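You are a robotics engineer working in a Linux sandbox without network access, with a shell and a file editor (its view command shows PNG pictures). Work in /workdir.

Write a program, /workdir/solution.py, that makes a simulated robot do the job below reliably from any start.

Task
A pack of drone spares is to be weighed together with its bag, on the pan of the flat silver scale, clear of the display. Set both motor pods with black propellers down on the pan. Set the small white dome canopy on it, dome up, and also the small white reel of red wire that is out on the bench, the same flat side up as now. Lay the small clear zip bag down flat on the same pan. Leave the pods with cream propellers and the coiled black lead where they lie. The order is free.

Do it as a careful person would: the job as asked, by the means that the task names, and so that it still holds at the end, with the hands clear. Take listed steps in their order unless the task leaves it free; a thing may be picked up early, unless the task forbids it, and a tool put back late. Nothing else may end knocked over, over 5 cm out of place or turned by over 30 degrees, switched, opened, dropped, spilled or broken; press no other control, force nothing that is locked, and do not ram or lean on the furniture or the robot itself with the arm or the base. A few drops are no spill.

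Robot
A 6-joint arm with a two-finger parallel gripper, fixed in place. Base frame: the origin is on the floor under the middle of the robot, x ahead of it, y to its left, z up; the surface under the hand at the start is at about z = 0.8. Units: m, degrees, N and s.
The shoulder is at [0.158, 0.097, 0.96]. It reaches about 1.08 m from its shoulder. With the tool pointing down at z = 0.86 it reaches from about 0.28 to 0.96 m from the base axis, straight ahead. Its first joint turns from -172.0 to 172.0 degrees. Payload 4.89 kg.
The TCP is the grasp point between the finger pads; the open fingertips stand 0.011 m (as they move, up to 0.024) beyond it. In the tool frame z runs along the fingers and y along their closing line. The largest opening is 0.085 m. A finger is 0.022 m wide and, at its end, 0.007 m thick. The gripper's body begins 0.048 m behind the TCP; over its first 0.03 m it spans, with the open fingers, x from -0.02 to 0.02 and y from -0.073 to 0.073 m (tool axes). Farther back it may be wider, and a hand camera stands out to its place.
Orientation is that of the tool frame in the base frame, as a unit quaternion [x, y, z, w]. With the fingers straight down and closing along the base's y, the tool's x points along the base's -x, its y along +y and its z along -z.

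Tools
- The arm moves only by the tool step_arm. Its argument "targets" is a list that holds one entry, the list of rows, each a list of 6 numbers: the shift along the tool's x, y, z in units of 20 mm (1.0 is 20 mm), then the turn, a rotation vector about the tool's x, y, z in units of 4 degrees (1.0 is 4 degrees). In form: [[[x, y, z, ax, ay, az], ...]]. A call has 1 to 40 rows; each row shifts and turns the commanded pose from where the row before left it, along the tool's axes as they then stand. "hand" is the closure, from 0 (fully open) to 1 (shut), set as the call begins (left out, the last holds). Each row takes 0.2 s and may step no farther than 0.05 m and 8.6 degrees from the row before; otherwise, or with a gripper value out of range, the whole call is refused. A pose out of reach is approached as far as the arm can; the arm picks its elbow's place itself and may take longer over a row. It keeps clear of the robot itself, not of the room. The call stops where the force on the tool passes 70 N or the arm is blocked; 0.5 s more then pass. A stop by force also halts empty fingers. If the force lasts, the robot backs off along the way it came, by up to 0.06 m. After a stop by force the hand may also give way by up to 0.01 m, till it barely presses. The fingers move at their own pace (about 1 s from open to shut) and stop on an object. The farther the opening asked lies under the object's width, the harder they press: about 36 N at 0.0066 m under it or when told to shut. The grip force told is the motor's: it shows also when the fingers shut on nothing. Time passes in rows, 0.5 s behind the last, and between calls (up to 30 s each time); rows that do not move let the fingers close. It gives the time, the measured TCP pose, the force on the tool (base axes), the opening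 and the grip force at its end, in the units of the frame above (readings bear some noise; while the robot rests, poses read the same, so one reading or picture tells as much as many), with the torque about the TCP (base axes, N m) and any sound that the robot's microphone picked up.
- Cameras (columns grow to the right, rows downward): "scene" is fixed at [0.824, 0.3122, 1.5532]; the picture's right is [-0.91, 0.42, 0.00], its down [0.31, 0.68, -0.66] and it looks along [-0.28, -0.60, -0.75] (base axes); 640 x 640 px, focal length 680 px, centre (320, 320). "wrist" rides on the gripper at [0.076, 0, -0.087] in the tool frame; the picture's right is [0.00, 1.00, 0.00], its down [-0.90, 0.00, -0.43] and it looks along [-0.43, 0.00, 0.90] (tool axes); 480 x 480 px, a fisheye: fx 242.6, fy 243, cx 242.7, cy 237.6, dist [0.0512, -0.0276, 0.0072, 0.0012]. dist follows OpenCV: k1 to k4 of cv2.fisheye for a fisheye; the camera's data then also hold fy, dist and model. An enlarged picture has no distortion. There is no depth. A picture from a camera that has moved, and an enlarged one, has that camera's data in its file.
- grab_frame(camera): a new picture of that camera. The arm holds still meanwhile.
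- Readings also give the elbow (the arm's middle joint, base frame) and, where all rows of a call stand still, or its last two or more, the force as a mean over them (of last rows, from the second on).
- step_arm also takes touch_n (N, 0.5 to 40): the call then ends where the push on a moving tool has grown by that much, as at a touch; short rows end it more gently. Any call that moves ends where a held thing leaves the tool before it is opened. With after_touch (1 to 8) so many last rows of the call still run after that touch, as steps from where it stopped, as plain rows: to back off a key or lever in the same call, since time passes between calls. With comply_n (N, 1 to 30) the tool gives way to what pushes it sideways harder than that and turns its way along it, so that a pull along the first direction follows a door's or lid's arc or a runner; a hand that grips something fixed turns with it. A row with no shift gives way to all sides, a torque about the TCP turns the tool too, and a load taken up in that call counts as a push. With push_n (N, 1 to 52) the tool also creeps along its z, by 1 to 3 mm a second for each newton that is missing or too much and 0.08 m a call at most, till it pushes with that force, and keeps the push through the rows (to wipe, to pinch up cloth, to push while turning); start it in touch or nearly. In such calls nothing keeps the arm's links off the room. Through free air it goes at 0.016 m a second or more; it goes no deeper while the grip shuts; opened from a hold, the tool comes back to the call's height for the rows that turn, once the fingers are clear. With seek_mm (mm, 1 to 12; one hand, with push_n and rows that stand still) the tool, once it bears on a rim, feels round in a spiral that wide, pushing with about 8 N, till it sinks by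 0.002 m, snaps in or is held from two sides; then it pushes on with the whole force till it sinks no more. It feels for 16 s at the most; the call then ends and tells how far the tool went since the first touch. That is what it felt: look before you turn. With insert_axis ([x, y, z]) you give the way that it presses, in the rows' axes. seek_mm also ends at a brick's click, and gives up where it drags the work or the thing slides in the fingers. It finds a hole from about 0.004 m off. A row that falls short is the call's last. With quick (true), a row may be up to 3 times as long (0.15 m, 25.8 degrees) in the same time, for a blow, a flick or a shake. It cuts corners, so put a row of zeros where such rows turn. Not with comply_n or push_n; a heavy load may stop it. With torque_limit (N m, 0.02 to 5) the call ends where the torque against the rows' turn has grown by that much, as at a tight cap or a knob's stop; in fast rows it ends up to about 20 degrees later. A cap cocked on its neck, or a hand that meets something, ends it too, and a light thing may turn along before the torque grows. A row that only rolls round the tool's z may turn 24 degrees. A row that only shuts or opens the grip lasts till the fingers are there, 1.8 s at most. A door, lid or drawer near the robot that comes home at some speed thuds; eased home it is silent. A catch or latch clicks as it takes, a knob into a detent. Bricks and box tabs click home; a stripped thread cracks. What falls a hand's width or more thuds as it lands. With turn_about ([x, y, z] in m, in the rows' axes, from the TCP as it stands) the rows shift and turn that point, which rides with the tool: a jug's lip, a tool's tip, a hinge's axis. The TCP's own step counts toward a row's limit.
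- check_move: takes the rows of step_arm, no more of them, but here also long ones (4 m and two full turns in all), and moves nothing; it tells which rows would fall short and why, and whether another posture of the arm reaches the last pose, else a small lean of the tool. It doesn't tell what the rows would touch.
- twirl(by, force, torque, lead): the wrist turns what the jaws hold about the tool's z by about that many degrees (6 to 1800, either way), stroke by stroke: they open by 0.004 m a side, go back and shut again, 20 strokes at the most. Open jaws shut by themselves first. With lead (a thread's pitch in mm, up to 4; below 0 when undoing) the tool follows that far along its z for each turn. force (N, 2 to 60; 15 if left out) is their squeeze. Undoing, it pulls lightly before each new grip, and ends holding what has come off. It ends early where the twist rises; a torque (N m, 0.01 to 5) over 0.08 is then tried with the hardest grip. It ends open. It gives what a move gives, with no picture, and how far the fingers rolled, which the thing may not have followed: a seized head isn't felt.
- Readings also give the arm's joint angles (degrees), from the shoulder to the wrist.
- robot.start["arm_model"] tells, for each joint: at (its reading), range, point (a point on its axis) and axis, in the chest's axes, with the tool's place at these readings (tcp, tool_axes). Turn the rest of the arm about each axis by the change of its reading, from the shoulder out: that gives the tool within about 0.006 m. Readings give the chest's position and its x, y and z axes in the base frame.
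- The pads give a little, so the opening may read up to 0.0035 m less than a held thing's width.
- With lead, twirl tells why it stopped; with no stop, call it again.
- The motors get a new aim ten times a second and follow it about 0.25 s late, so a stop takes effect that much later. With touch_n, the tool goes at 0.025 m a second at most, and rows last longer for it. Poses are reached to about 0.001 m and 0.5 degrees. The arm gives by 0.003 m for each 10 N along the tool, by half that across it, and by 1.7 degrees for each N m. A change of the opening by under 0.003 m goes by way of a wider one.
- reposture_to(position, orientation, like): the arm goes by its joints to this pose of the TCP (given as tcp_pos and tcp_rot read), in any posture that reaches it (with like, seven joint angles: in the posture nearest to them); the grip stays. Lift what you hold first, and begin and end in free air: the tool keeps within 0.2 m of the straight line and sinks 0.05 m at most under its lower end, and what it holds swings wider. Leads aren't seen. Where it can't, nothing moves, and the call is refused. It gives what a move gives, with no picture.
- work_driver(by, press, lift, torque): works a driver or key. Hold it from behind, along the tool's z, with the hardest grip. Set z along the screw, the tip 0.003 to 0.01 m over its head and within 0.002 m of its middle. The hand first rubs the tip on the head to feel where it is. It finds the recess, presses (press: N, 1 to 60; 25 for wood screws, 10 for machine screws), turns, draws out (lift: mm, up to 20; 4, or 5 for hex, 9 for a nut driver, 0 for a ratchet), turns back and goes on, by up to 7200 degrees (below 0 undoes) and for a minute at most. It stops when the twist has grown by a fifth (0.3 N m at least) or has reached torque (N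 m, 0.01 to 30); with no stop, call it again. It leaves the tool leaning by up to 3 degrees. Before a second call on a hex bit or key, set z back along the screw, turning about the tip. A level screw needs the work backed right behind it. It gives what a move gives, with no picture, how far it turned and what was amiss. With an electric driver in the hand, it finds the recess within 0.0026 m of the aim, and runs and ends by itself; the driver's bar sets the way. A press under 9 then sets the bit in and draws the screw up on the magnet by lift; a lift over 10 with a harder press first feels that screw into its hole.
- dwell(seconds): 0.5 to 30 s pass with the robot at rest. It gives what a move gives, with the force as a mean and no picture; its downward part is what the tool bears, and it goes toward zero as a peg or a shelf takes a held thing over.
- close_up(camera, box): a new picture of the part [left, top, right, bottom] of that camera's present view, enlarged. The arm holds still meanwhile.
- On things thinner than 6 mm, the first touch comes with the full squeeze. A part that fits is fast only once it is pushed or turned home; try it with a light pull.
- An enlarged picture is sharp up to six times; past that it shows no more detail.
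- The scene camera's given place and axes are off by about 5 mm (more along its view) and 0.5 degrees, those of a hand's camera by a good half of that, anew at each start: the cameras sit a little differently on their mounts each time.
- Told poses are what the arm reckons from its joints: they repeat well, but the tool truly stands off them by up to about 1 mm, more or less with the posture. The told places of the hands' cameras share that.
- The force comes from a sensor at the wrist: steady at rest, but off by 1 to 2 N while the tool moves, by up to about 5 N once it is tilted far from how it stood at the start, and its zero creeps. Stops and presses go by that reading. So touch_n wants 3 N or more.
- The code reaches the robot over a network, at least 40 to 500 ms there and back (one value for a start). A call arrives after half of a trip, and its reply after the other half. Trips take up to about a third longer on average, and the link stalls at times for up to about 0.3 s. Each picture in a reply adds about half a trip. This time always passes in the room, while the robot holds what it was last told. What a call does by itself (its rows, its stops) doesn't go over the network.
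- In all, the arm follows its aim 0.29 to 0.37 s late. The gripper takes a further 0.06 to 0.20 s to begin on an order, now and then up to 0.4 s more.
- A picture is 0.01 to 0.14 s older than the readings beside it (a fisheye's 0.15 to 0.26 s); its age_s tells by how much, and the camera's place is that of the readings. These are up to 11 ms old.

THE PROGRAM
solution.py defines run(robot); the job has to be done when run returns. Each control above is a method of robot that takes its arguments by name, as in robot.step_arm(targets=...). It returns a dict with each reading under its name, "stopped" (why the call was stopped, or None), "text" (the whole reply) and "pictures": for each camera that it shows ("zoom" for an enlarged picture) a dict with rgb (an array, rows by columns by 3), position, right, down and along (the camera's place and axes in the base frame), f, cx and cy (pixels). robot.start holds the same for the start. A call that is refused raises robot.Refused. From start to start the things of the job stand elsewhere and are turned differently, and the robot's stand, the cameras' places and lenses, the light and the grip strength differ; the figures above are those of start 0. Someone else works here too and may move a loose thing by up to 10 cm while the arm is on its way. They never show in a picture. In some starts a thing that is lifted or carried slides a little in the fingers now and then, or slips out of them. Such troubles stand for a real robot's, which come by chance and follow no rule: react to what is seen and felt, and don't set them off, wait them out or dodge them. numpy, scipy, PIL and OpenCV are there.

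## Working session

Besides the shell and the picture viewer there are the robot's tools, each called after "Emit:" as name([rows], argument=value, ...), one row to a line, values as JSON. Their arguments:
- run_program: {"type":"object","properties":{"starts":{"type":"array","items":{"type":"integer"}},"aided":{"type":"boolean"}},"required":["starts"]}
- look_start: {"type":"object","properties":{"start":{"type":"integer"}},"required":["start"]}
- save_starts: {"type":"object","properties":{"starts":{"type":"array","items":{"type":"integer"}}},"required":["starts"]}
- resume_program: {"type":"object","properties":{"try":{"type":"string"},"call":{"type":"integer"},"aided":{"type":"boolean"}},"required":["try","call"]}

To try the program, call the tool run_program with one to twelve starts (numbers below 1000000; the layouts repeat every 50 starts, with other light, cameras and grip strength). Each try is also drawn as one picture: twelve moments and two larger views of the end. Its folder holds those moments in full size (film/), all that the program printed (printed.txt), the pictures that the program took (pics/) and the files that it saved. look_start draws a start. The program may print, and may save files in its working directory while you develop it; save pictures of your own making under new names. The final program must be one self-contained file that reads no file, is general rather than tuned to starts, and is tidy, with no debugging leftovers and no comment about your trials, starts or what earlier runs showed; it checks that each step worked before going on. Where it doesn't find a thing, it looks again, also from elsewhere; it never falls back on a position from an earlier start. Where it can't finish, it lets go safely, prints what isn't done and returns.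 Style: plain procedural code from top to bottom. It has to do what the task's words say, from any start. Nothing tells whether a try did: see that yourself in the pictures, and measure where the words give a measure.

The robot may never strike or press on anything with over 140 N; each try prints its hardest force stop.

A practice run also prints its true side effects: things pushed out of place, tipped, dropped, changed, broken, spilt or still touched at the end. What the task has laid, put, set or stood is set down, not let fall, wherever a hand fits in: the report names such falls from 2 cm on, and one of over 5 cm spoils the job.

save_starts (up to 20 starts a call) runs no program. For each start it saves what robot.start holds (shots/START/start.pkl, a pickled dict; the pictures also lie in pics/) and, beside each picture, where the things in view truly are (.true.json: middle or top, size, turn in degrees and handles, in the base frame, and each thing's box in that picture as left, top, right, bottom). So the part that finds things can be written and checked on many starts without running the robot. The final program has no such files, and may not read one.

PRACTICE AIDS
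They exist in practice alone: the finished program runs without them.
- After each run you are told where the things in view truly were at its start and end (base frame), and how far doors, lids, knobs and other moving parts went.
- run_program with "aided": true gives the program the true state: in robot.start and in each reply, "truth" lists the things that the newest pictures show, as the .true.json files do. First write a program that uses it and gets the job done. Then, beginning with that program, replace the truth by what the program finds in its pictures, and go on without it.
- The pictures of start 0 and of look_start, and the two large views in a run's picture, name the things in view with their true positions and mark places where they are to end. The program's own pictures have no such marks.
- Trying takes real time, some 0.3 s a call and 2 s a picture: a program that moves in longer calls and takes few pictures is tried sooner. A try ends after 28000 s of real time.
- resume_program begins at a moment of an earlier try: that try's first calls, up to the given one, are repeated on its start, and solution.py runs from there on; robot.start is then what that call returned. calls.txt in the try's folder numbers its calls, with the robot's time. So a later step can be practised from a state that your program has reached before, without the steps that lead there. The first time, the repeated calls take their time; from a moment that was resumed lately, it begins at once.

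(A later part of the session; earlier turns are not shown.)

```bash
cd /workdir && ls && cat mk.sh && cat src/a_base.py src/a2_cal.py src/b_find.py
```

```text
dev.py
e003.npy
errs.pkl
ex1.py
ex2.py
ex3.py
ex4.py
ex5.py
exh.py
final.py
idx.py
lib.py
mk.sh
mont.py
pics
podA.pkl
podm.py
pods.pkl
runs
shots
solution.py
src
start0
t1.py
t10.py
t11.py
t12.py
t2.py
t3.py
t4.py
t5.py
t6.py
t7.py
t8.py
t9.py
tab.py
tab2.py
tv.py
v
vis.py
#!/bin/bash
cd /workdir; cat src/a_base.py src/a2_cal.py src/b_find.py src/c_pod.py src/d_search.py src/e_hand.py > final.py
if [ "$1" = final ]; then cp final.py solution.py; else cat final.py src/z_log.py > solution.py; fi
python3 -c "import solution" && wc -l final.py
"""Put two black motor pods, the canopy, the wire reel and the zip bag on the pan of the scale.

Things are found with the wrist camera. Lengths are in metres and angles in degrees.
"""
from itertools import combinations, product

import cv2
import numpy as np
from scipy.ndimage import map_coordinates, maximum_filter
from scipy.optimize import least_squares, minimize
from scipy.spatial import cKDTree
from scipy.spatial.transform import Rotation

UP = np.array([0.0, 0.0, 1.0])
BENCH = 0.8                                 # height of the bench top
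PAN = BENCH + 0.018
TOOL_DOWN = np.diag([-1.0, 1.0, -1.0])      # fingers down, closing along the base's y
OPEN = 0.0853
WRIST = 0.26                                # from the TCP back to the wrist's housing
WRIST_REACH = 0.86                          # comfortable distance of the wrist from the first joint
YAW_RANGE = (-150.0, 115.0)                 # turns of the hand that the last joint allows
LOOK_HEIGHT = 0.125                         # TCP over a thing for a close look
SURVEY_HEIGHT = 0.3
SURVEY_STOPS = [(0.5, 0.0), (0.74, 0.0), (0.98, 0.0), (0.98, -0.48), (0.74, -0.48), (0.5, -0.48)]
STILL = [[0.0] * 6]

# Outlines are rectangles with rounded corners, at a level over what the thing lies on.
SHAPES = {
    "scale": {"length": 0.22, "width": 0.17, "corner": 0.018, "level": PAN - BENCH},
    "zip bag": {"length": 0.094, "width": 0.058, "corner": 0.001, "level": 0.004, "film": True},
    "wire reel": {"length": 0.044, "width": 0.044, "corner": 0.022, "level": 0.022},
    "canopy": {"length": 0.046, "width": 0.046, "corner": 0.023, "level": 0.007},
}
PAN_SHIFT = 0.018                           # from the scale's middle to the pan's, away from the display
PAN_HALF = np.array([0.07, 0.073])

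# Places on the pan, from its middle: away from the display, and across.
SLOTS = [("zip bag", (-0.038, 0.0235)), ("wire reel", (-0.046, -0.051)), ("canopy", (0.018, 0.0)),
         ("black pod", (0.042, -0.037)), ("black pod", (0.042, 0.040))]

state = {}                                  # robot, last reading, camera mount, what was seen


# ---------------------------------------------------------------- geometry

def unit(v):
    return v / np.linalg.norm(v)


def spin(yaw):
    return Rotation.from_euler("z", yaw, degrees=True).as_matrix()


def heading(v):
    return np.degrees(np.arctan2(v[1], v[0]))


def wrap(angle, period=360.0):
    return (angle + period / 2) % period - period / 2


def apart(a, b):
    return np.linalg.norm((a - b)[..., :2], axis=-1)


def at(p, z):
    return np.array([p[0], p[1], z], float)


def lean_to(axis):
    """The shortest turn that takes straight down to the given axis."""
    normal = np.cross(-UP, axis)
    sine = np.linalg.norm(normal)
    return Rotation.from_rotvec(normal / max(sine, 1e-9) * np.arctan2(sine, -axis[2])).as_matrix()


def tool_frame(yaw, axis=-UP):
    return lean_to(axis) @ spin(yaw) @ TOOL_DOWN


def yaw_of(frame):
    return heading((lean_to(frame[:, 2]).T @ frame @ TOOL_DOWN)[:, 0])


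def reach_axis(p):
    """Tool axis at p: straight down, or leaning so that the wrist stays in reach and stays
    over the front of the bench, since lamps and shelves overhang its back."""
    base = state["first_joint"]
    limit = state["scale"]["pan"][0] + 0.25 if state["scale"] and p[2] < BENCH + 0.27 else 0.72
    wrist = np.array([min(p[0], limit), p[1]]) - base
    wrist = base + wrist * min(1.0, WRIST_REACH / np.linalg.norm(wrist))
    out = (p[:2] - wrist) / WRIST
    out *= min(1.0, 0.6 / max(np.linalg.norm(out), 1e-9))
    return at(out, -np.sqrt(1.0 - out @ out))


# ---------------------------------------------------------------- arm and hand

def tool_pose():
    reading = state["reading"]
    return np.array(reading["tcp_pos"], float), Rotation.from_quat(reading["tcp_rot"]).as_matrix()


def finger_gap():
    return state["reading"]["finger_gap"]


def tip_length(gap):
    """How far the fingertips stand beyond the TCP at an opening."""
    return float(np.interp(gap, [0.017, 0.034, 0.051, 0.0685, OPEN], [0.0243, 0.023, 0.0205, 0.0165, 0.0106]))


def step(rows, gap=None, **options):
    """Send rows to the arm. True if they all ran."""
    if gap is not None:
        options["hand"] = float(np.interp(gap, [0.0, 0.0088, 0.0512, OPEN], [1.0, 0.9, 0.4, 0.0]))
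    for first in range(0, len(rows), 40):
        state["reading"] = state["robot"].step_arm(targets=[rows[first:first + 40]], **options)
        if state["reading"]["stopped"]:
            return False
    return True


def rows_through(legs):
    """Rows for straight legs, each (position, frame, longest step), from the present pose."""
    here, frame = tool_pose()
    rows = []
    for goal, goal_frame, stride in legs:
        start, axis, yaw, goal_yaw = here, frame[:, 2], yaw_of(frame), yaw_of(goal_frame)
        turn = np.hypot(goal_yaw - yaw, np.degrees(np.linalg.norm(goal_frame[:, 2] - axis)) * 1.3)
        count = int(max(np.linalg.norm(goal - start) / stride, turn / 7.8)) + 1
        for t in np.arange(1, count + 1) / count:
            there = start + t * (goal - start)
            turned = tool_frame(yaw + t * (goal_yaw - yaw), unit(axis + t * (goal_frame[:, 2] - axis)))
            twist = Rotation.from_matrix(frame.T @ turned).as_rotvec(degrees=True)
            rows.append(np.r_[frame.T @ (there - here) / 0.02, twist / 4.0].tolist())
            here, frame = there, turned
    return rows


def move(*legs, **options):
    """True if the tool got to the end of the last leg."""
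    return step(rows_through(legs) + STILL, **options) and np.linalg.norm(tool_pose()[0] - legs[-1][0]) < 0.01


def set_hand(gap, **options):
    return step(STILL * 4, gap=gap, **options)


def hover(p, yaw):
    """Take the open, empty hand to p, rising first where it is low."""
    here, frame = tool_pose()
    if here[2] < BENCH + LOOK_HEIGHT - 0.01:
        move((at(here, BENCH + LOOK_HEIGHT), frame, 0.02))
    return move((p, tool_frame(yaw, reach_axis(p)), 0.045), gap=OPEN)


# ---------------------------------------------------------------- camera

def camera_axes(camera):
    return np.stack([camera["right"], camera["down"], camera["along"]], axis=1)


def project(view, points):
    local = (points - view["position"]) @ view["axes"]
    return local[..., :2] / np.maximum(local[..., 2:], 1e-3) * view["f"] + view["centre"]


def back_project(view, pixels, z):
    rays = np.c_[(pixels - view["centre"]) / view["f"], np.ones(len(pixels))] @ view["axes"].T
    return view["position"] + rays * ((z - view["position"][2]) / rays[:, 2:])


def corrected(view, error):
    """The view with the mount's error (shift and turn, in the camera's axes) taken out."""
    axes = view["told_axes"]
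    return dict(view, position=view["told_position"] + axes @ error[:3],
                axes=axes @ Rotation.from_rotvec(error[3:]).as_matrix())


def as_view(picture):
    centre = np.array([picture["cx"], picture["cy"]])
    rows, cols = np.indices(picture["rgb"].shape[:2])
    across, down = (cols - centre[0]) / picture["f"], (rows - centre[1]) / picture["f"]
    free = (down < 0.12) | ((np.abs(across) < 0.26) & (down < 0.55))    # not hidden by the open hand
    free &= np.hypot(across, down) < 1.9
    view = {"rgb": np.asarray(picture["rgb"], np.float32), "free": free.astype(np.float32),
            "f": picture["f"], "centre": centre,
            "told_position": np.array(picture["position"]), "told_axes": camera_axes(picture)}
    return corrected(view, state["mount_error"])


def blur(image, sigma):
    return cv2.GaussianBlur(image, (0, 0), sigma)


def disc(diameter):
    return cv2.getStructuringElement(cv2.MORPH_ELLIPSE, (int(diameter) | 1,) * 2)


def with_layers(view):
    """The view with more layers: the distance from the edge of anything black and of a thin black
    line (below 0 inside), how far fine detail exceeds the grain, and the surroundings of hard edges."""
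    per_mm = view["f"] * 0.001 / ((view["middle"] - view["position"]) @ view["axes"][:, 2])
    bright = cv2.morphologyEx(blur(view["rgb"].max(axis=2), 0.6), cv2.MORPH_OPEN, disc(2.6 * per_mm))
    small = cv2.resize(bright.astype(np.uint8), None, fx=0.5 / per_mm, fy=0.5 / per_mm, interpolation=cv2.INTER_AREA)
    black = (bright < 0.62 * cv2.resize(cv2.medianBlur(small, 25), bright.shape[::-1])) & (view["free"] > 0)
    line = black & (bright < 0.62 * cv2.morphologyEx(bright, cv2.MORPH_CLOSE, disc(7.0 * per_mm)))
    for name, mask in (("black", black), ("line", line)):
        outside, inside = (cv2.distanceTransform(m.astype(np.uint8), cv2.DIST_L2, 5) for m in (~mask, mask))
        view[name] = np.minimum(outside - inside + mask - 0.5, 20 * per_mm) * 0.001 / per_mm
    grey = np.log(view["rgb"].mean(axis=2) + 15.0)
    detail = blur(np.abs(blur(grey, 0.6 * per_mm) - blur(grey, 1.5 * per_mm)), 1.8 * per_mm)
    view["detail"] = detail - np.float32(np.percentile(detail, 25))
    step_up = cv2.morphologyEx(np.log(bright + 15.0), cv2.MORPH_GRADIENT, disc(2.0 * per_mm))
    view["hard"] = cv2.dilate((step_up > 0.4).astype(np.float32), disc(7.0 * per_mm))
    return view


def distance_to(layer, view, points):
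    rows, cols = view[layer].shape
    pixels = np.rint(project(view, points)).astype(int)
    inside = (pixels > 0).all(axis=-1) & (pixels[..., 0] < cols) & (pixels[..., 1] < rows)
    return np.where(inside, view[layer][pixels[..., 1] * inside, pixels[..., 0] * inside], 0.004)


def photograph(middle, half):
    """An enlarged wrist picture of the square that reaches half round the middle."""
    here, frame = tool_pose()
    lens = state["lens"]
    corners = middle + half * np.array([[1, 0, 0], [-1, 0, 0], [0, 1, 0], [0, -1, 0]]) @ spin(yaw_of(frame)).T
    local = ((corners - here) @ frame - lens["place"]) @ lens["axes"]
    off = np.linalg.norm(local[:, :2], axis=1, keepdims=True) + 1e-9
    pixels = lens["centre"] + lens["f"] * np.arctan2(off, local[:, 2:]) * local[:, :2] / off
    side = np.clip(np.ptp(pixels, axis=0).max(), 60, 320)
    corner = np.clip((pixels.min(axis=0) + pixels.max(axis=0) - side) / 2, 0, lens["size"] - side)
    box = [int(v) for v in np.r_[corner, corner + side]]
    view = as_view(state["robot"].close_up(camera="wrist", box=box)["pictures"]["zoom"])
    return with_layers(dict(view, middle=np.array(middle, float)))


def look_at(middle, half, yaw=0.0, shift=(0.0, 0.0), height=LOOK_HEIGHT):
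    hover(middle + at(shift, height), yaw)
    return photograph(middle, half)


def plane(middle, half, cell):
    """Points of a level square; rows run along the base's x and columns along its y."""
    ticks = np.arange(-round(half / cell), round(half / cell) + 1) * cell
    x, y = np.meshgrid(ticks, ticks, indexing="ij")
    return np.stack([x, y, np.zeros_like(x)], axis=-1) + middle


def sample(view, points, layer="rgb"):
    """What a view shows at an array of points."""
    pixels = project(view, points).astype(np.float32)
    flat = pixels.reshape(-1, pixels.shape[-2], 2)
    values = cv2.remap(view[layer], flat[..., 0], flat[..., 1], cv2.INTER_LINEAR)
    return values.reshape(points.shape[:-1] + view[layer].shape[2:])


def begin(robot):
    start = robot.start
    state.clear()
    state.update(robot=robot, reading=start, mount_error=np.zeros(6), scale=None, survey=[], surveys=0, cleared=[],
                 first_joint=np.array(start["arm_model"]["point"][0][:2]) + start["chest position"][:2])
    here, frame = tool_pose()
    wrist = start["pictures"]["wrist"]
    state["lens"] = {"place": (wrist["position"] - here) @ frame, "axes": frame.T @ camera_axes(wrist),
                     "f": wrist["f"], "centre": np.array([wrist["cx"], wrist["cy"]]), "size": len(wrist["rgb"])}


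def is_bench(colour):
    """Where the colour is the blue of the bench top."""
    return colour[..., 2] > 1.05 * colour[..., 1]


def bench_matches(views, middle):
    """Pixels of the same specks and scratches of the bench top, for each pair of views."""
    points, tile = plane(middle, 0.1, 0.0004), 24
    grain, bare = [], []
    for view in views:
        colour = sample(view, points)
        grey = np.log(colour.sum(axis=2) + 10.0)
        grain.append(np.clip(blur(grey, 1.0) - blur(grey, 4.0), -0.05, 0.15))
        bare.append(is_bench(blur(colour, 2.0)) & (sample(view, points, "free") > 0.99))
    spots = range(2 * tile, len(points) - 2 * tile, 20)
    matches = []
    for a, b in combinations(range(len(views)), 2):
        same = []
        for i, j in product(spots, spots):
            patch = np.s_[i - tile:i + tile, j - tile:j + tile]
            if min(bare[a][patch].mean(), bare[b][patch].mean()) > 0.98:
                around = grain[b][i - 2 * tile:i + 2 * tile, j - 2 * tile:j + 2 * tile]
                _, likeness, _, (col, row) = cv2.minMaxLoc(cv2.matchTemplate(around, grain[a][patch], cv2.TM_CCOEFF_NORMED))
                if likeness > 0.6 and 0 < min(row, col) and max(row, col) < 2 * tile:
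                    same.append((points[i, j], points[i + row - tile, j + col - tile]))
        if same:
            same = np.array(same)
            matches.append((views[a], project(views[a], same[:, 0]), views[b], project(views[b], same[:, 1])))
    return matches


def mount_error(matches):
    """The error of the camera's mount that makes the matches agree, and what is left between them."""
    def gaps(error):
        return np.concatenate([(back_project(corrected(a, error), in_a, BENCH)
                                - back_project(corrected(b, error), in_b, BENCH))[:, :2].ravel()
                               for a, in_a, b, in_b in matches])

    error = least_squares(lambda e: np.r_[gaps(e) / 0.0003, e[:3] / 0.003, e[3:] / 0.005],
                          np.zeros(6), loss="soft_l1", x_scale=0.001).x
    return error, np.median(np.abs(gaps(error)))


# ---------------------------------------------------------------- things with a plain outline

def outline(shape, count=120):
    """Points and outward normals round a rectangle with rounded corners, as complex numbers."""
    half = np.array([shape["length"], shape["width"]]) / 2 - shape["corner"]
    angles = np.linspace(0, 2 * np.pi, 64, endpoint=False) + np.pi / 64
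    ring = (np.sign(np.cos(angles)) * half[0] + 1j * np.sign(np.sin(angles)) * half[1]
            + shape["corner"] * np.exp(1j * angles))
    ring = np.r_[ring, ring[0]]
    way = np.r_[0, np.cumsum(np.abs(np.diff(ring)))]
    marks = (np.arange(count) + 0.5) / count * way[-1]
    points = np.interp(marks, way, ring)
    along = np.interp(marks + 1e-5, way, ring) - points
    return points, -1j * along / np.abs(along)


def mosaic(views, points):
    """Colours at the points, each from the view whose middle is nearest, and where any view shows them."""
    colour, nearest = np.zeros(points.shape, np.float32), np.full(points.shape[:-1], np.inf)
    for view in views:
        off = np.linalg.norm(points[..., :2] - view["middle"][:2], axis=-1)
        better = (sample(view, points, "free") > 0.99) & (off < nearest)
        colour[better], nearest[better] = sample(view, points)[better], off[better]
    return colour, np.isfinite(nearest)


def edge_field(views, points):
    """Edges on a level grid, as complex numbers of at most unit length with the normal's angle doubled."""
    total, count = np.zeros(points.shape[:2], complex), np.zeros(points.shape[:2])
    for view in views:
        seen = cv2.erode(sample(view, points, "free"), np.ones((7, 7))) > 0.99
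        if seen.any():
            along_x, along_y = np.gradient(blur(np.log(sample(view, points) + 15.0), 1.0), axis=(0, 1))
            slope = along_x + 1j * along_y
            total += seen * (slope ** 2).sum(axis=2) / ((np.abs(slope) ** 2).sum(axis=2) + 0.01 ** 2)
            count += seen
    return total / np.maximum(count, 1)


def crinkle_field(views, points):
    """1 where the views show the soft crinkles of film, -1 where they show a smooth surface,
    and 0 where they show nothing or a hard edge."""
    seen = [sample(view, points, "free") > 0.99 for view in views]
    count = np.sum(seen, axis=0)
    detail = sum(sample(view, points, "detail") * part for view, part in zip(views, seen)) / np.maximum(count, 1)
    soft = sum(sample(view, points, "hard") * part for view, part in zip(views, seen)) < 0.5 * count
    return (np.clip((detail - 0.005) / 0.003, -1.0, 1.0) * soft).astype(np.float32)


def match_outline(views, shape, middle, half, cell, most):
    """The best places for a shape in a level square, as dicts of place, yaw and fit (1 at most)."""
    points = plane(middle, half, cell)
    edges = edge_field(views, points)
    ring, normals = outline(shape)
    terms = [(blur(edges.real.astype(np.float32), 0.8), ring, normals ** 2 / len(ring), 2),
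             (blur(edges.imag.astype(np.float32), 0.8), ring, -1j * normals ** 2 / len(ring), 2)]
    if shape.get("film"):
        inner, outer = np.outer([0.35, 0.65, 0.85, 0.95], ring).ravel(), ring + np.outer([0.003, 0.006], normals)
        weights = np.r_[np.full(inner.size, 0.25 / inner.size), np.full(outer.size, -0.25 / outer.size)]
        terms = [(layer, spots, 0.5 * weight, power) for layer, spots, weight, power in terms]
        terms.append((crinkle_field(views, points), np.r_[inner, outer.ravel()], weights, 0))
    reach = int((np.abs(ring).max() + 0.007) / cell) + 2

    def fit_everywhere(turn):
        total = 0.0
        for layer, spots, weight, power in terms:
            cells, kernel = spots * turn / cell + reach * (1 + 1j), np.zeros((2 * reach + 1,) * 2)
            np.add.at(kernel, tuple(np.rint([cells.real, cells.imag]).astype(int)), (weight * turn ** power).real)
            total = total + cv2.filter2D(layer, -1, kernel, borderType=cv2.BORDER_CONSTANT)
        return total

    def misfit(pose):
        turn, total = np.exp(1j * pose[2] / reach), 0.0
        for layer, spots, weight, power in terms:
            cells = spots * turn / cell + pose[0] + 1j * pose[1]
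            total -= map_coordinates(layer, [cells.real, cells.imag], order=1) @ (weight * turn ** power).real
        return total

    best, best_angle = np.full(edges.shape, -1.0), np.zeros(edges.shape)
    for angle in [0.0] if shape["length"] == shape["width"] else np.arange(-np.pi / 2, np.pi / 2, 2.0 / reach):
        fit = fit_everywhere(np.exp(1j * angle))
        best_angle[fit > best] = angle
        best = np.maximum(best, fit)
    peaks = np.argwhere(best == maximum_filter(best, int(0.02 / cell)))
    found = []
    for row, col in peaks[np.argsort(-best[tuple(peaks.T)])[:most]]:
        first = np.array([row, col, best_angle[row, col] * reach])
        result = minimize(misfit, first, method="Nelder-Mead",
                          options={"initial_simplex": np.vstack([first, first + np.eye(3)]), "xatol": 0.05})
        found.append({"place": points[0, 0] + at(result.x[:2] * cell, 0.0),
                      "yaw": np.degrees(result.x[2] / reach), "fit": -result.fun})
    return sorted(found, key=lambda thing: -thing["fit"])
```

```bash
cd /workdir && cat src/c_pod.py src/d_search.py
```

```text
# ---------------------------------------------------------------- motor pods

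def pod_points(radius, angle, along):
    """Points in a pod's frame from millimetres and degrees. The origin is the collar, z runs
    along the motor to the propeller and x points at the middle of the guard."""
    radius, angle, along = np.broadcast_arrays(radius, np.radians(angle), along)
    return np.stack([radius * np.cos(angle), radius * np.sin(angle), along], axis=-1) / 1000.0


GUARD = pod_points(32.9, np.linspace(-58, 58, 15), 24.1)
STRUTS = np.vstack([pod_points([12, 16.5, 21.1, 27.4, 30], side * np.array([46, 38, 34, 29.5, 28.5]),
                               [5, 6.2, 7.5, 11.3, 16]) for side in (-1, 1)])
BODY = pod_points(0, 0, [-8, -5.5, -3, -0.5, 2, 4.5])
MOTOR = pod_points(0, 0, np.linspace(-19, 22, 12))
POD = np.vstack([GUARD, STRUTS, BODY])
POD_HALF_WIDTH = np.r_[[0.0014] * len(GUARD), [0.001] * len(STRUTS), [0.003] * len(BODY)]
POD_FEET = np.vstack([GUARD, STRUTS, pod_points(0, 0, [-20, 0, 23])])
POD_FEET_RADIUS = np.r_[[0.001] * (len(GUARD) + len(STRUTS)), 0.003, 0.007, 0.003]
ALL_TURNS = Rotation.random(20000, random_state=0).as_matrix()


def pod_fit(views, turns, places, slack):
    """How well pods in these poses agree with the black in the views, from 0 to 1."""
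    points = POD @ turns.transpose(0, 2, 1) + places[:, None]
    fit = 0.0
    for view in views:
        off = POD_HALF_WIDTH + np.c_[distance_to("line", view, points[:, :len(GUARD)]),
                                     distance_to("black", view, points[:, len(GUARD):])]
        fit += np.mean(1.0 / (1.0 + (np.where(off < 0, 0.3 * off, off) / slack) ** 2), axis=1)
    return fit / len(views)


def rest_height(turns):
    """Height of the collar over what a pod lies on."""
    return -(turns[:, 2] @ POD_FEET.T - POD_FEET_RADIUS).min(axis=1)


def fit_pod(views, body, ground, on_its_side=False):
    """The pose of the pod whose black body the first view shows in the direction of a point.
    On its side, a pod rests on its motor and on one end of its guard."""
    def unlikely(turns):
        return on_its_side * (np.maximum(np.abs(turns[:, 2, 0] - 0.76) - 0.05, 0)
                              + np.maximum(np.abs(turns[:, 2, 2] + 0.06) - 0.08, 0))

    random = np.random.default_rng(0)
    turns = ALL_TURNS[unlikely(ALL_TURNS) < 0.1]
    ray = body - views[0]["position"]
    places = views[0]["position"] + np.outer((ground + rest_height(turns) - views[0]["position"][2]) / ray[2], ray)
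    places += turns[:, :, 2] * random.uniform(-0.005, 0.008, (len(turns), 1))
    best = np.argsort(-pod_fit(views, turns, places, 0.004))[:12 if on_its_side else 40]
    turns, places = turns[best], places[best]
    for slack in np.geomspace(0.004, 0.001, 24):
        nudges = random.normal(size=(len(turns), 40, 6)) * slack * np.linspace(0.0, 1.0, 40)[:, None] ** 1.5
        turns = Rotation.from_rotvec(nudges[..., 3:].reshape(-1, 3) / 0.025).as_matrix() @ np.repeat(turns, 40, axis=0)
        places = (places[:, None] + 0.7 * nudges[..., :3]).reshape(-1, 3)
        afloat = np.maximum(np.abs(places[:, 2] - rest_height(turns) - ground - 0.001) - 0.003, 0)
        fits = pod_fit(views, turns, places, slack) - 20.0 * afloat - unlikely(turns)
        best = fits.reshape(-1, 40).argmax(axis=1) + np.arange(0, len(fits), 40)
        best = best[np.argsort(-fits[best])][:max(4, int(0.88 * len(best)))]
        turns, places = turns[best], places[best]
    return {"turn": turns[0], "place": places[0], "fit": fits[best[0]]}


def black_share(views, pod, points, layer="black"):
    """The share of some points of a pod that the views show black."""
    points = points @ pod["turn"].T + pod["place"]
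    return np.mean([distance_to(layer, view, points) < 0.0007 for view in views], axis=(0, -1))


def judge_pod(views, pod):
    """The pod with its likeness, which is that of its least black part, and a score to rank it by."""
    blades = black_share(views, pod, pod_points(np.arange(10, 28, 2.5), np.arange(0, 360, 3)[:, None], 21.0))
    hub = black_share(views, pod, pod_points(0, 0, [20, 21, 22, 23]))
    body = pod_points(2.5, np.arange(0, 360, 90)[:, None], np.arange(-10, -2, 1.5)).reshape(-1, 3)
    likeness = min(black_share(views, pod, GUARD, "line"), black_share(views, pod, STRUTS),
                   black_share(views, pod, body), max(blades.max(), hub) + 0.1)
    propeller = blades.reshape(2, -1).mean(axis=0).max()
    return dict(pod, likeness=likeness, score=pod["fit"] + 0.3 * (likeness + propeller))


def black_lumps(view, z):
    """Points at height z under black lumps about as thick as a pod's body."""
    depth = blur(-view["black"], 1.0)
    rows, cols = np.nonzero((depth == maximum_filter(depth, 15)) & (depth > 0.0025) & (depth < 0.009))
    return back_project(view, np.c_[cols, rows], z)


# ---------------------------------------------------------------- telling things apart

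def film_likeness(views, thing):
    """The lesser of two shares: of the bag that is crinkled, and of its rim where the ground shows through."""
    ring, normals = outline(SHAPES["zip bag"])
    depths = np.array([-1, 1])[:, None, None] * np.array([0.003, 0.005, 0.007, 0.009])[:, None]
    bands = (ring + depths * normals) * np.exp(1j * np.radians(thing["yaw"]))
    colour, _ = mosaic(views, np.stack([bands.real, bands.imag, 0 * bands.real], axis=-1) + thing["place"])
    inside, outside = np.log(np.median(colour, axis=1) + 8.0)
    paler, greyer, greener = np.array([[1, 1, 1], [3, 0, -3], [-1.5, 3, -1.5]]) @ (inside - outside).T / 3
    on_blue = outside[:, 2] > outside[:, 1] + 0.1
    clear = (np.abs(paler - 0.08) < 0.3) & (np.abs(greener) < 0.2)
    clear &= (greyer < 0.6) & (greyer > np.where(on_blue, 0.1, -0.2))
    film = plane(np.zeros(3), 0.044, 0.002)[:, 9:-9] @ spin(thing["yaw"]).T + thing["place"]
    return min(np.mean(clear), np.mean(crinkle_field(views, film) > 0))


def round_likeness(kind, views, thing):
    """1 for a plain white disc with its mark (the reel's red wire, the canopy's teal stripe), less with none."""
    points = plane(thing["place"], 0.036, 0.0007)
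    inner = apart(points, thing["place"]) < 0.018
    white = red = teal = False
    for view in views:
        colour, seen = mosaic([view], points)
        if seen[inner].all():
            middle = np.median(colour[inner], axis=0) + 1.0
            tint = colour / middle
            white |= (middle.min() > 0.45 * middle.max() and middle[0] > 0.85 * middle[2]
                      and np.mean(np.abs(tint[inner].mean(axis=1) - 1.0) < 0.35) > 0.88)
            red |= np.sum((tint[..., 1:].max(axis=2) < 0.68 * tint[..., 0]) & (tint[..., 0] > 0.15)) > 15
            teal |= np.sum((tint[..., 0] < 0.88 * tint[..., 1]) & inner) > 12
    if not white or (teal and kind == "wire reel"):
        return 0.0
    return 1.0 if (red if kind == "wire reel" else teal) else 0.7


def distinct(things, spacing):
    """The things, best first, without those that lie close to a better one."""
    kept = []
    for thing in sorted(things, key=lambda thing: -thing["score"]):
        if all(apart(thing["place"], other["place"]) > spacing for other in kept):
            kept.append(thing)
    return kept


def pods_in(views, reach, on_its_side):
    """Pod poses fitted to the black lumps near the middle of the first view."""
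    middle = views[0]["middle"]
    lumps = [{"place": lump, "score": -apart(lump, middle)} for lump in black_lumps(views[0], middle[2])
             if np.abs(lump - middle).max() < reach]
    return [judge_pod(views, fit_pod(views, lump["place"], ground_at(lump["place"]), on_its_side))
            for lump in distinct(lumps, 0.005)]


def outlines_in(kind, views, middle, half, cell):
    """Matches of a thing's outline round a spot, on the bench and on the scale."""
    shape = SHAPES[kind]
    things = []
    for ground, centre, reach in ((BENCH, middle, half), (PAN, state["scale"]["middle"], 0.16)):
        if apart(centre, middle) < half + 0.1:
            found = match_outline(views, shape, at(centre, ground + shape["level"]), reach, cell, 10)
            things += [thing for thing in found if ground_at(thing["place"]) == ground]
    for thing in things:
        thing["likeness"] = film_likeness(views, thing) if kind == "zip bag" else round_likeness(kind, views, thing)
        thing["score"] = thing["fit"] * thing["likeness"]
    return things


def candidates(kind, views, any_pose):
    """Spots in wide views that are within reach and worth a close look, best first."""
    middles = np.array([view["middle"] for view in views])
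    if kind == "black pod":
        things = [pod for view in views for on_its_side in {True, not any_pose}
                  for pod in pods_in([view], 0.135, on_its_side)]
    else:
        things = outlines_in(kind, views, middles.mean(axis=0), np.ptp(middles, axis=0).max() / 2 + 0.18, 0.0017)
    least = 0.85 if kind == "black pod" else 0.15
    return [thing["place"] for thing in distinct(things, 0.04)
            if thing["score"] > least and reach_axis(thing["place"])[2] < -0.801]


def recognise(kind, views):
    """The things of a kind that close views of one spot show, nearest to the spot first."""
    middle = views[0]["middle"]
    if kind == "black pod":
        things = pods_in(views, 0.055, True) + pods_in(views, 0.055, False)
    else:
        things = outlines_in(kind, views, middle, 0.1, 0.001 if kind == "zip bag" else 0.0007)
    least_fit, least_likeness = {"black pod": (0.62, 0.72), "zip bag": (0.35, 0.68)}.get(kind, (0.65, 0.9))
    things = [dict(thing, kind=kind, views=views, ground=ground_at(thing["place"])) for thing in things
              if thing["fit"] > least_fit and thing["likeness"] > least_likeness]
    things = distinct(things, 0.03 if kind == "black pod" else np.inf)
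    return sorted(things, key=lambda thing: apart(thing["place"], middle))


# ---------------------------------------------------------------- looking round

def survey():
    """Picture the whole bench from high up, each time from somewhat different places."""
    shift = (0.0, 0.06, -0.06)[state["surveys"] % 3]
    state.update(survey=[], cleared=[], surveys=state["surveys"] + 1)
    for x, y in SURVEY_STOPS:
        hover(np.array([min(x - 0.025, 0.81), y + shift, BENCH + SURVEY_HEIGHT]), 0.0)
        state["survey"] += [photograph(np.array([x, y + shift + side, BENCH]), 0.17) for side in (-0.12, 0.12)]


def calibrate():
    """Measure how the camera sits on its mount, from four looks at a bare part of the bench."""
    points = plane(np.array([0.6, -0.24, BENCH]), 0.45, 0.005)
    colour, _ = mosaic(state["survey"], points)
    bare = blur(is_bench(colour).astype(np.float32), 14.0) * (np.abs(points[..., 0] - 0.6) < 0.12)
    bare -= 0.1 * np.abs(points[..., 1] + 0.15)
    for _ in range(3):
        middle = points[np.unravel_index(bare.argmax(), bare.shape)]
        views = [look_at(middle, 0.085, yaw, (0.0, side)) for yaw, side in ((70, 0), (0, -0.05), (0, 0.05), (-60, 0))]
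        matches = bench_matches(views, middle)
        if sum(len(match[1]) > 15 for match in matches) >= 5:
            error, left = mount_error(matches)
            if left < 0.0004:
                state.update(mount_error=error, survey=[corrected(view, error) for view in state["survey"]])
                return True
        bare[apart(points, middle) < 0.12] = -1.0
    return False


def scale_near(spot):
    """Look at the scale from above a spot and note where its pan is. True if it is there."""
    views = [look_at(at(spot, PAN), 0.15, height=0.19)]
    found = match_outline(views, SHAPES["scale"], at(spot, PAN), 0.2, 0.001, 3)[0]
    if found["fit"] < 0.65:
        return False
    if state["scale"]:
        yaw = state["scale"]["yaw"] + wrap(found["yaw"] - state["scale"]["yaw"], 180.0)
    else:
        end = plane(np.array([-0.085, 0.0, 0.0]), 0.07, 0.002)[27:44]
        ink = [np.mean(distance_to("black", views[0], end @ spin(found["yaw"] + turn).T + found["place"]) < 0)
               for turn in (0.0, 180.0)]
        yaw = found["yaw"] + 180.0 * (ink[1] > ink[0])       # away from the digits and the key
    state["scale"] = {"middle": found["place"], "yaw": yaw, "pan": found["place"] + PAN_SHIFT * spin(yaw)[:, 0]}
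    return True


def find_scale():
    if state["scale"] and scale_near(state["scale"]["middle"]):
        return True
    for attempt in range(3):
        if attempt or state["scale"]:
            survey()
        middle = np.mean([view["middle"] for view in state["survey"]], axis=0)
        found = match_outline(state["survey"], SHAPES["scale"], at(middle, PAN), 0.54, 0.003, 3)[0]
        if found["fit"] > 0.6 and scale_near(found["place"]):
            return True
    return False


def pan_point(slot):
    return state["scale"]["pan"] + spin(state["scale"]["yaw"]) @ at(slot, 0.0)


def on_pan(points):
    """Points as seen from the pan's middle: away from the display, and across."""
    return ((points - state["scale"]["pan"]) @ spin(state["scale"]["yaw"]))[..., :2]


def ground_at(p):
    half = np.array([SHAPES["scale"]["length"], SHAPES["scale"]["width"]]) / 2
    return PAN if (np.abs(on_pan(p) + [PAN_SHIFT, 0.0]) < half).all() else BENCH


def inspect(kind, spot, yaw):
    """The things of a kind at a spot, from three close looks."""
    middle = at(spot, ground_at(spot) + 0.008)
    shifts = np.array([[0.03, 0.0], [0.0, -0.07], [0.0, 0.07]]) @ spin(yaw)[:2, :2].T
    return recognise(kind, [look_at(middle, 0.08, yaw, shift) for shift in shifts])


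def elsewhere(place, others):
    return all(apart(place, other) > 0.025 for other in others)


def first_at(kind, spots, yaw, taken):
    """The first thing of a kind at any of the spots, other than those at the taken places."""
    for spot in spots:
        things = [thing for thing in inspect(kind, spot, yaw) if elsewhere(thing["place"], taken)]
        if things and apart(things[0]["place"], spot) > 0.025:
            things = [thing for thing in inspect(kind, things[0]["place"], yaw) if elsewhere(thing["place"], taken)]
        if things:
            return things[0]
    return None


def locate(kind, hint, taken):
    """Find a thing at the hint, round it, or anywhere on the bench. None if it is not seen."""
    thing = None
    if hint is not None:
        thing = first_at(kind, [hint], 0.0, taken)
        if not thing:
            views = [look_at(at(hint, ground_at(hint)), 0.16, 0.0, (0.0, side), 0.2) for side in (-0.05, 0.05)]
            spots = [spot for spot in candidates(kind, views, True) if elsewhere(spot, taken)]
            thing = first_at(kind, spots[:3] + [hint], -35.0, taken)
    for attempt, yaw in enumerate((0.0, 0.0, 35.0, -35.0)):
        if thing:
            break
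        if attempt or hint is not None:
            survey()
        spots = [spot for spot in candidates(kind, state["survey"], attempt > 1)
                 if elsewhere(spot, taken + state["cleared"])]
        thing = first_at(kind, spots[:1 + attempt], yaw, taken)
    return thing
```

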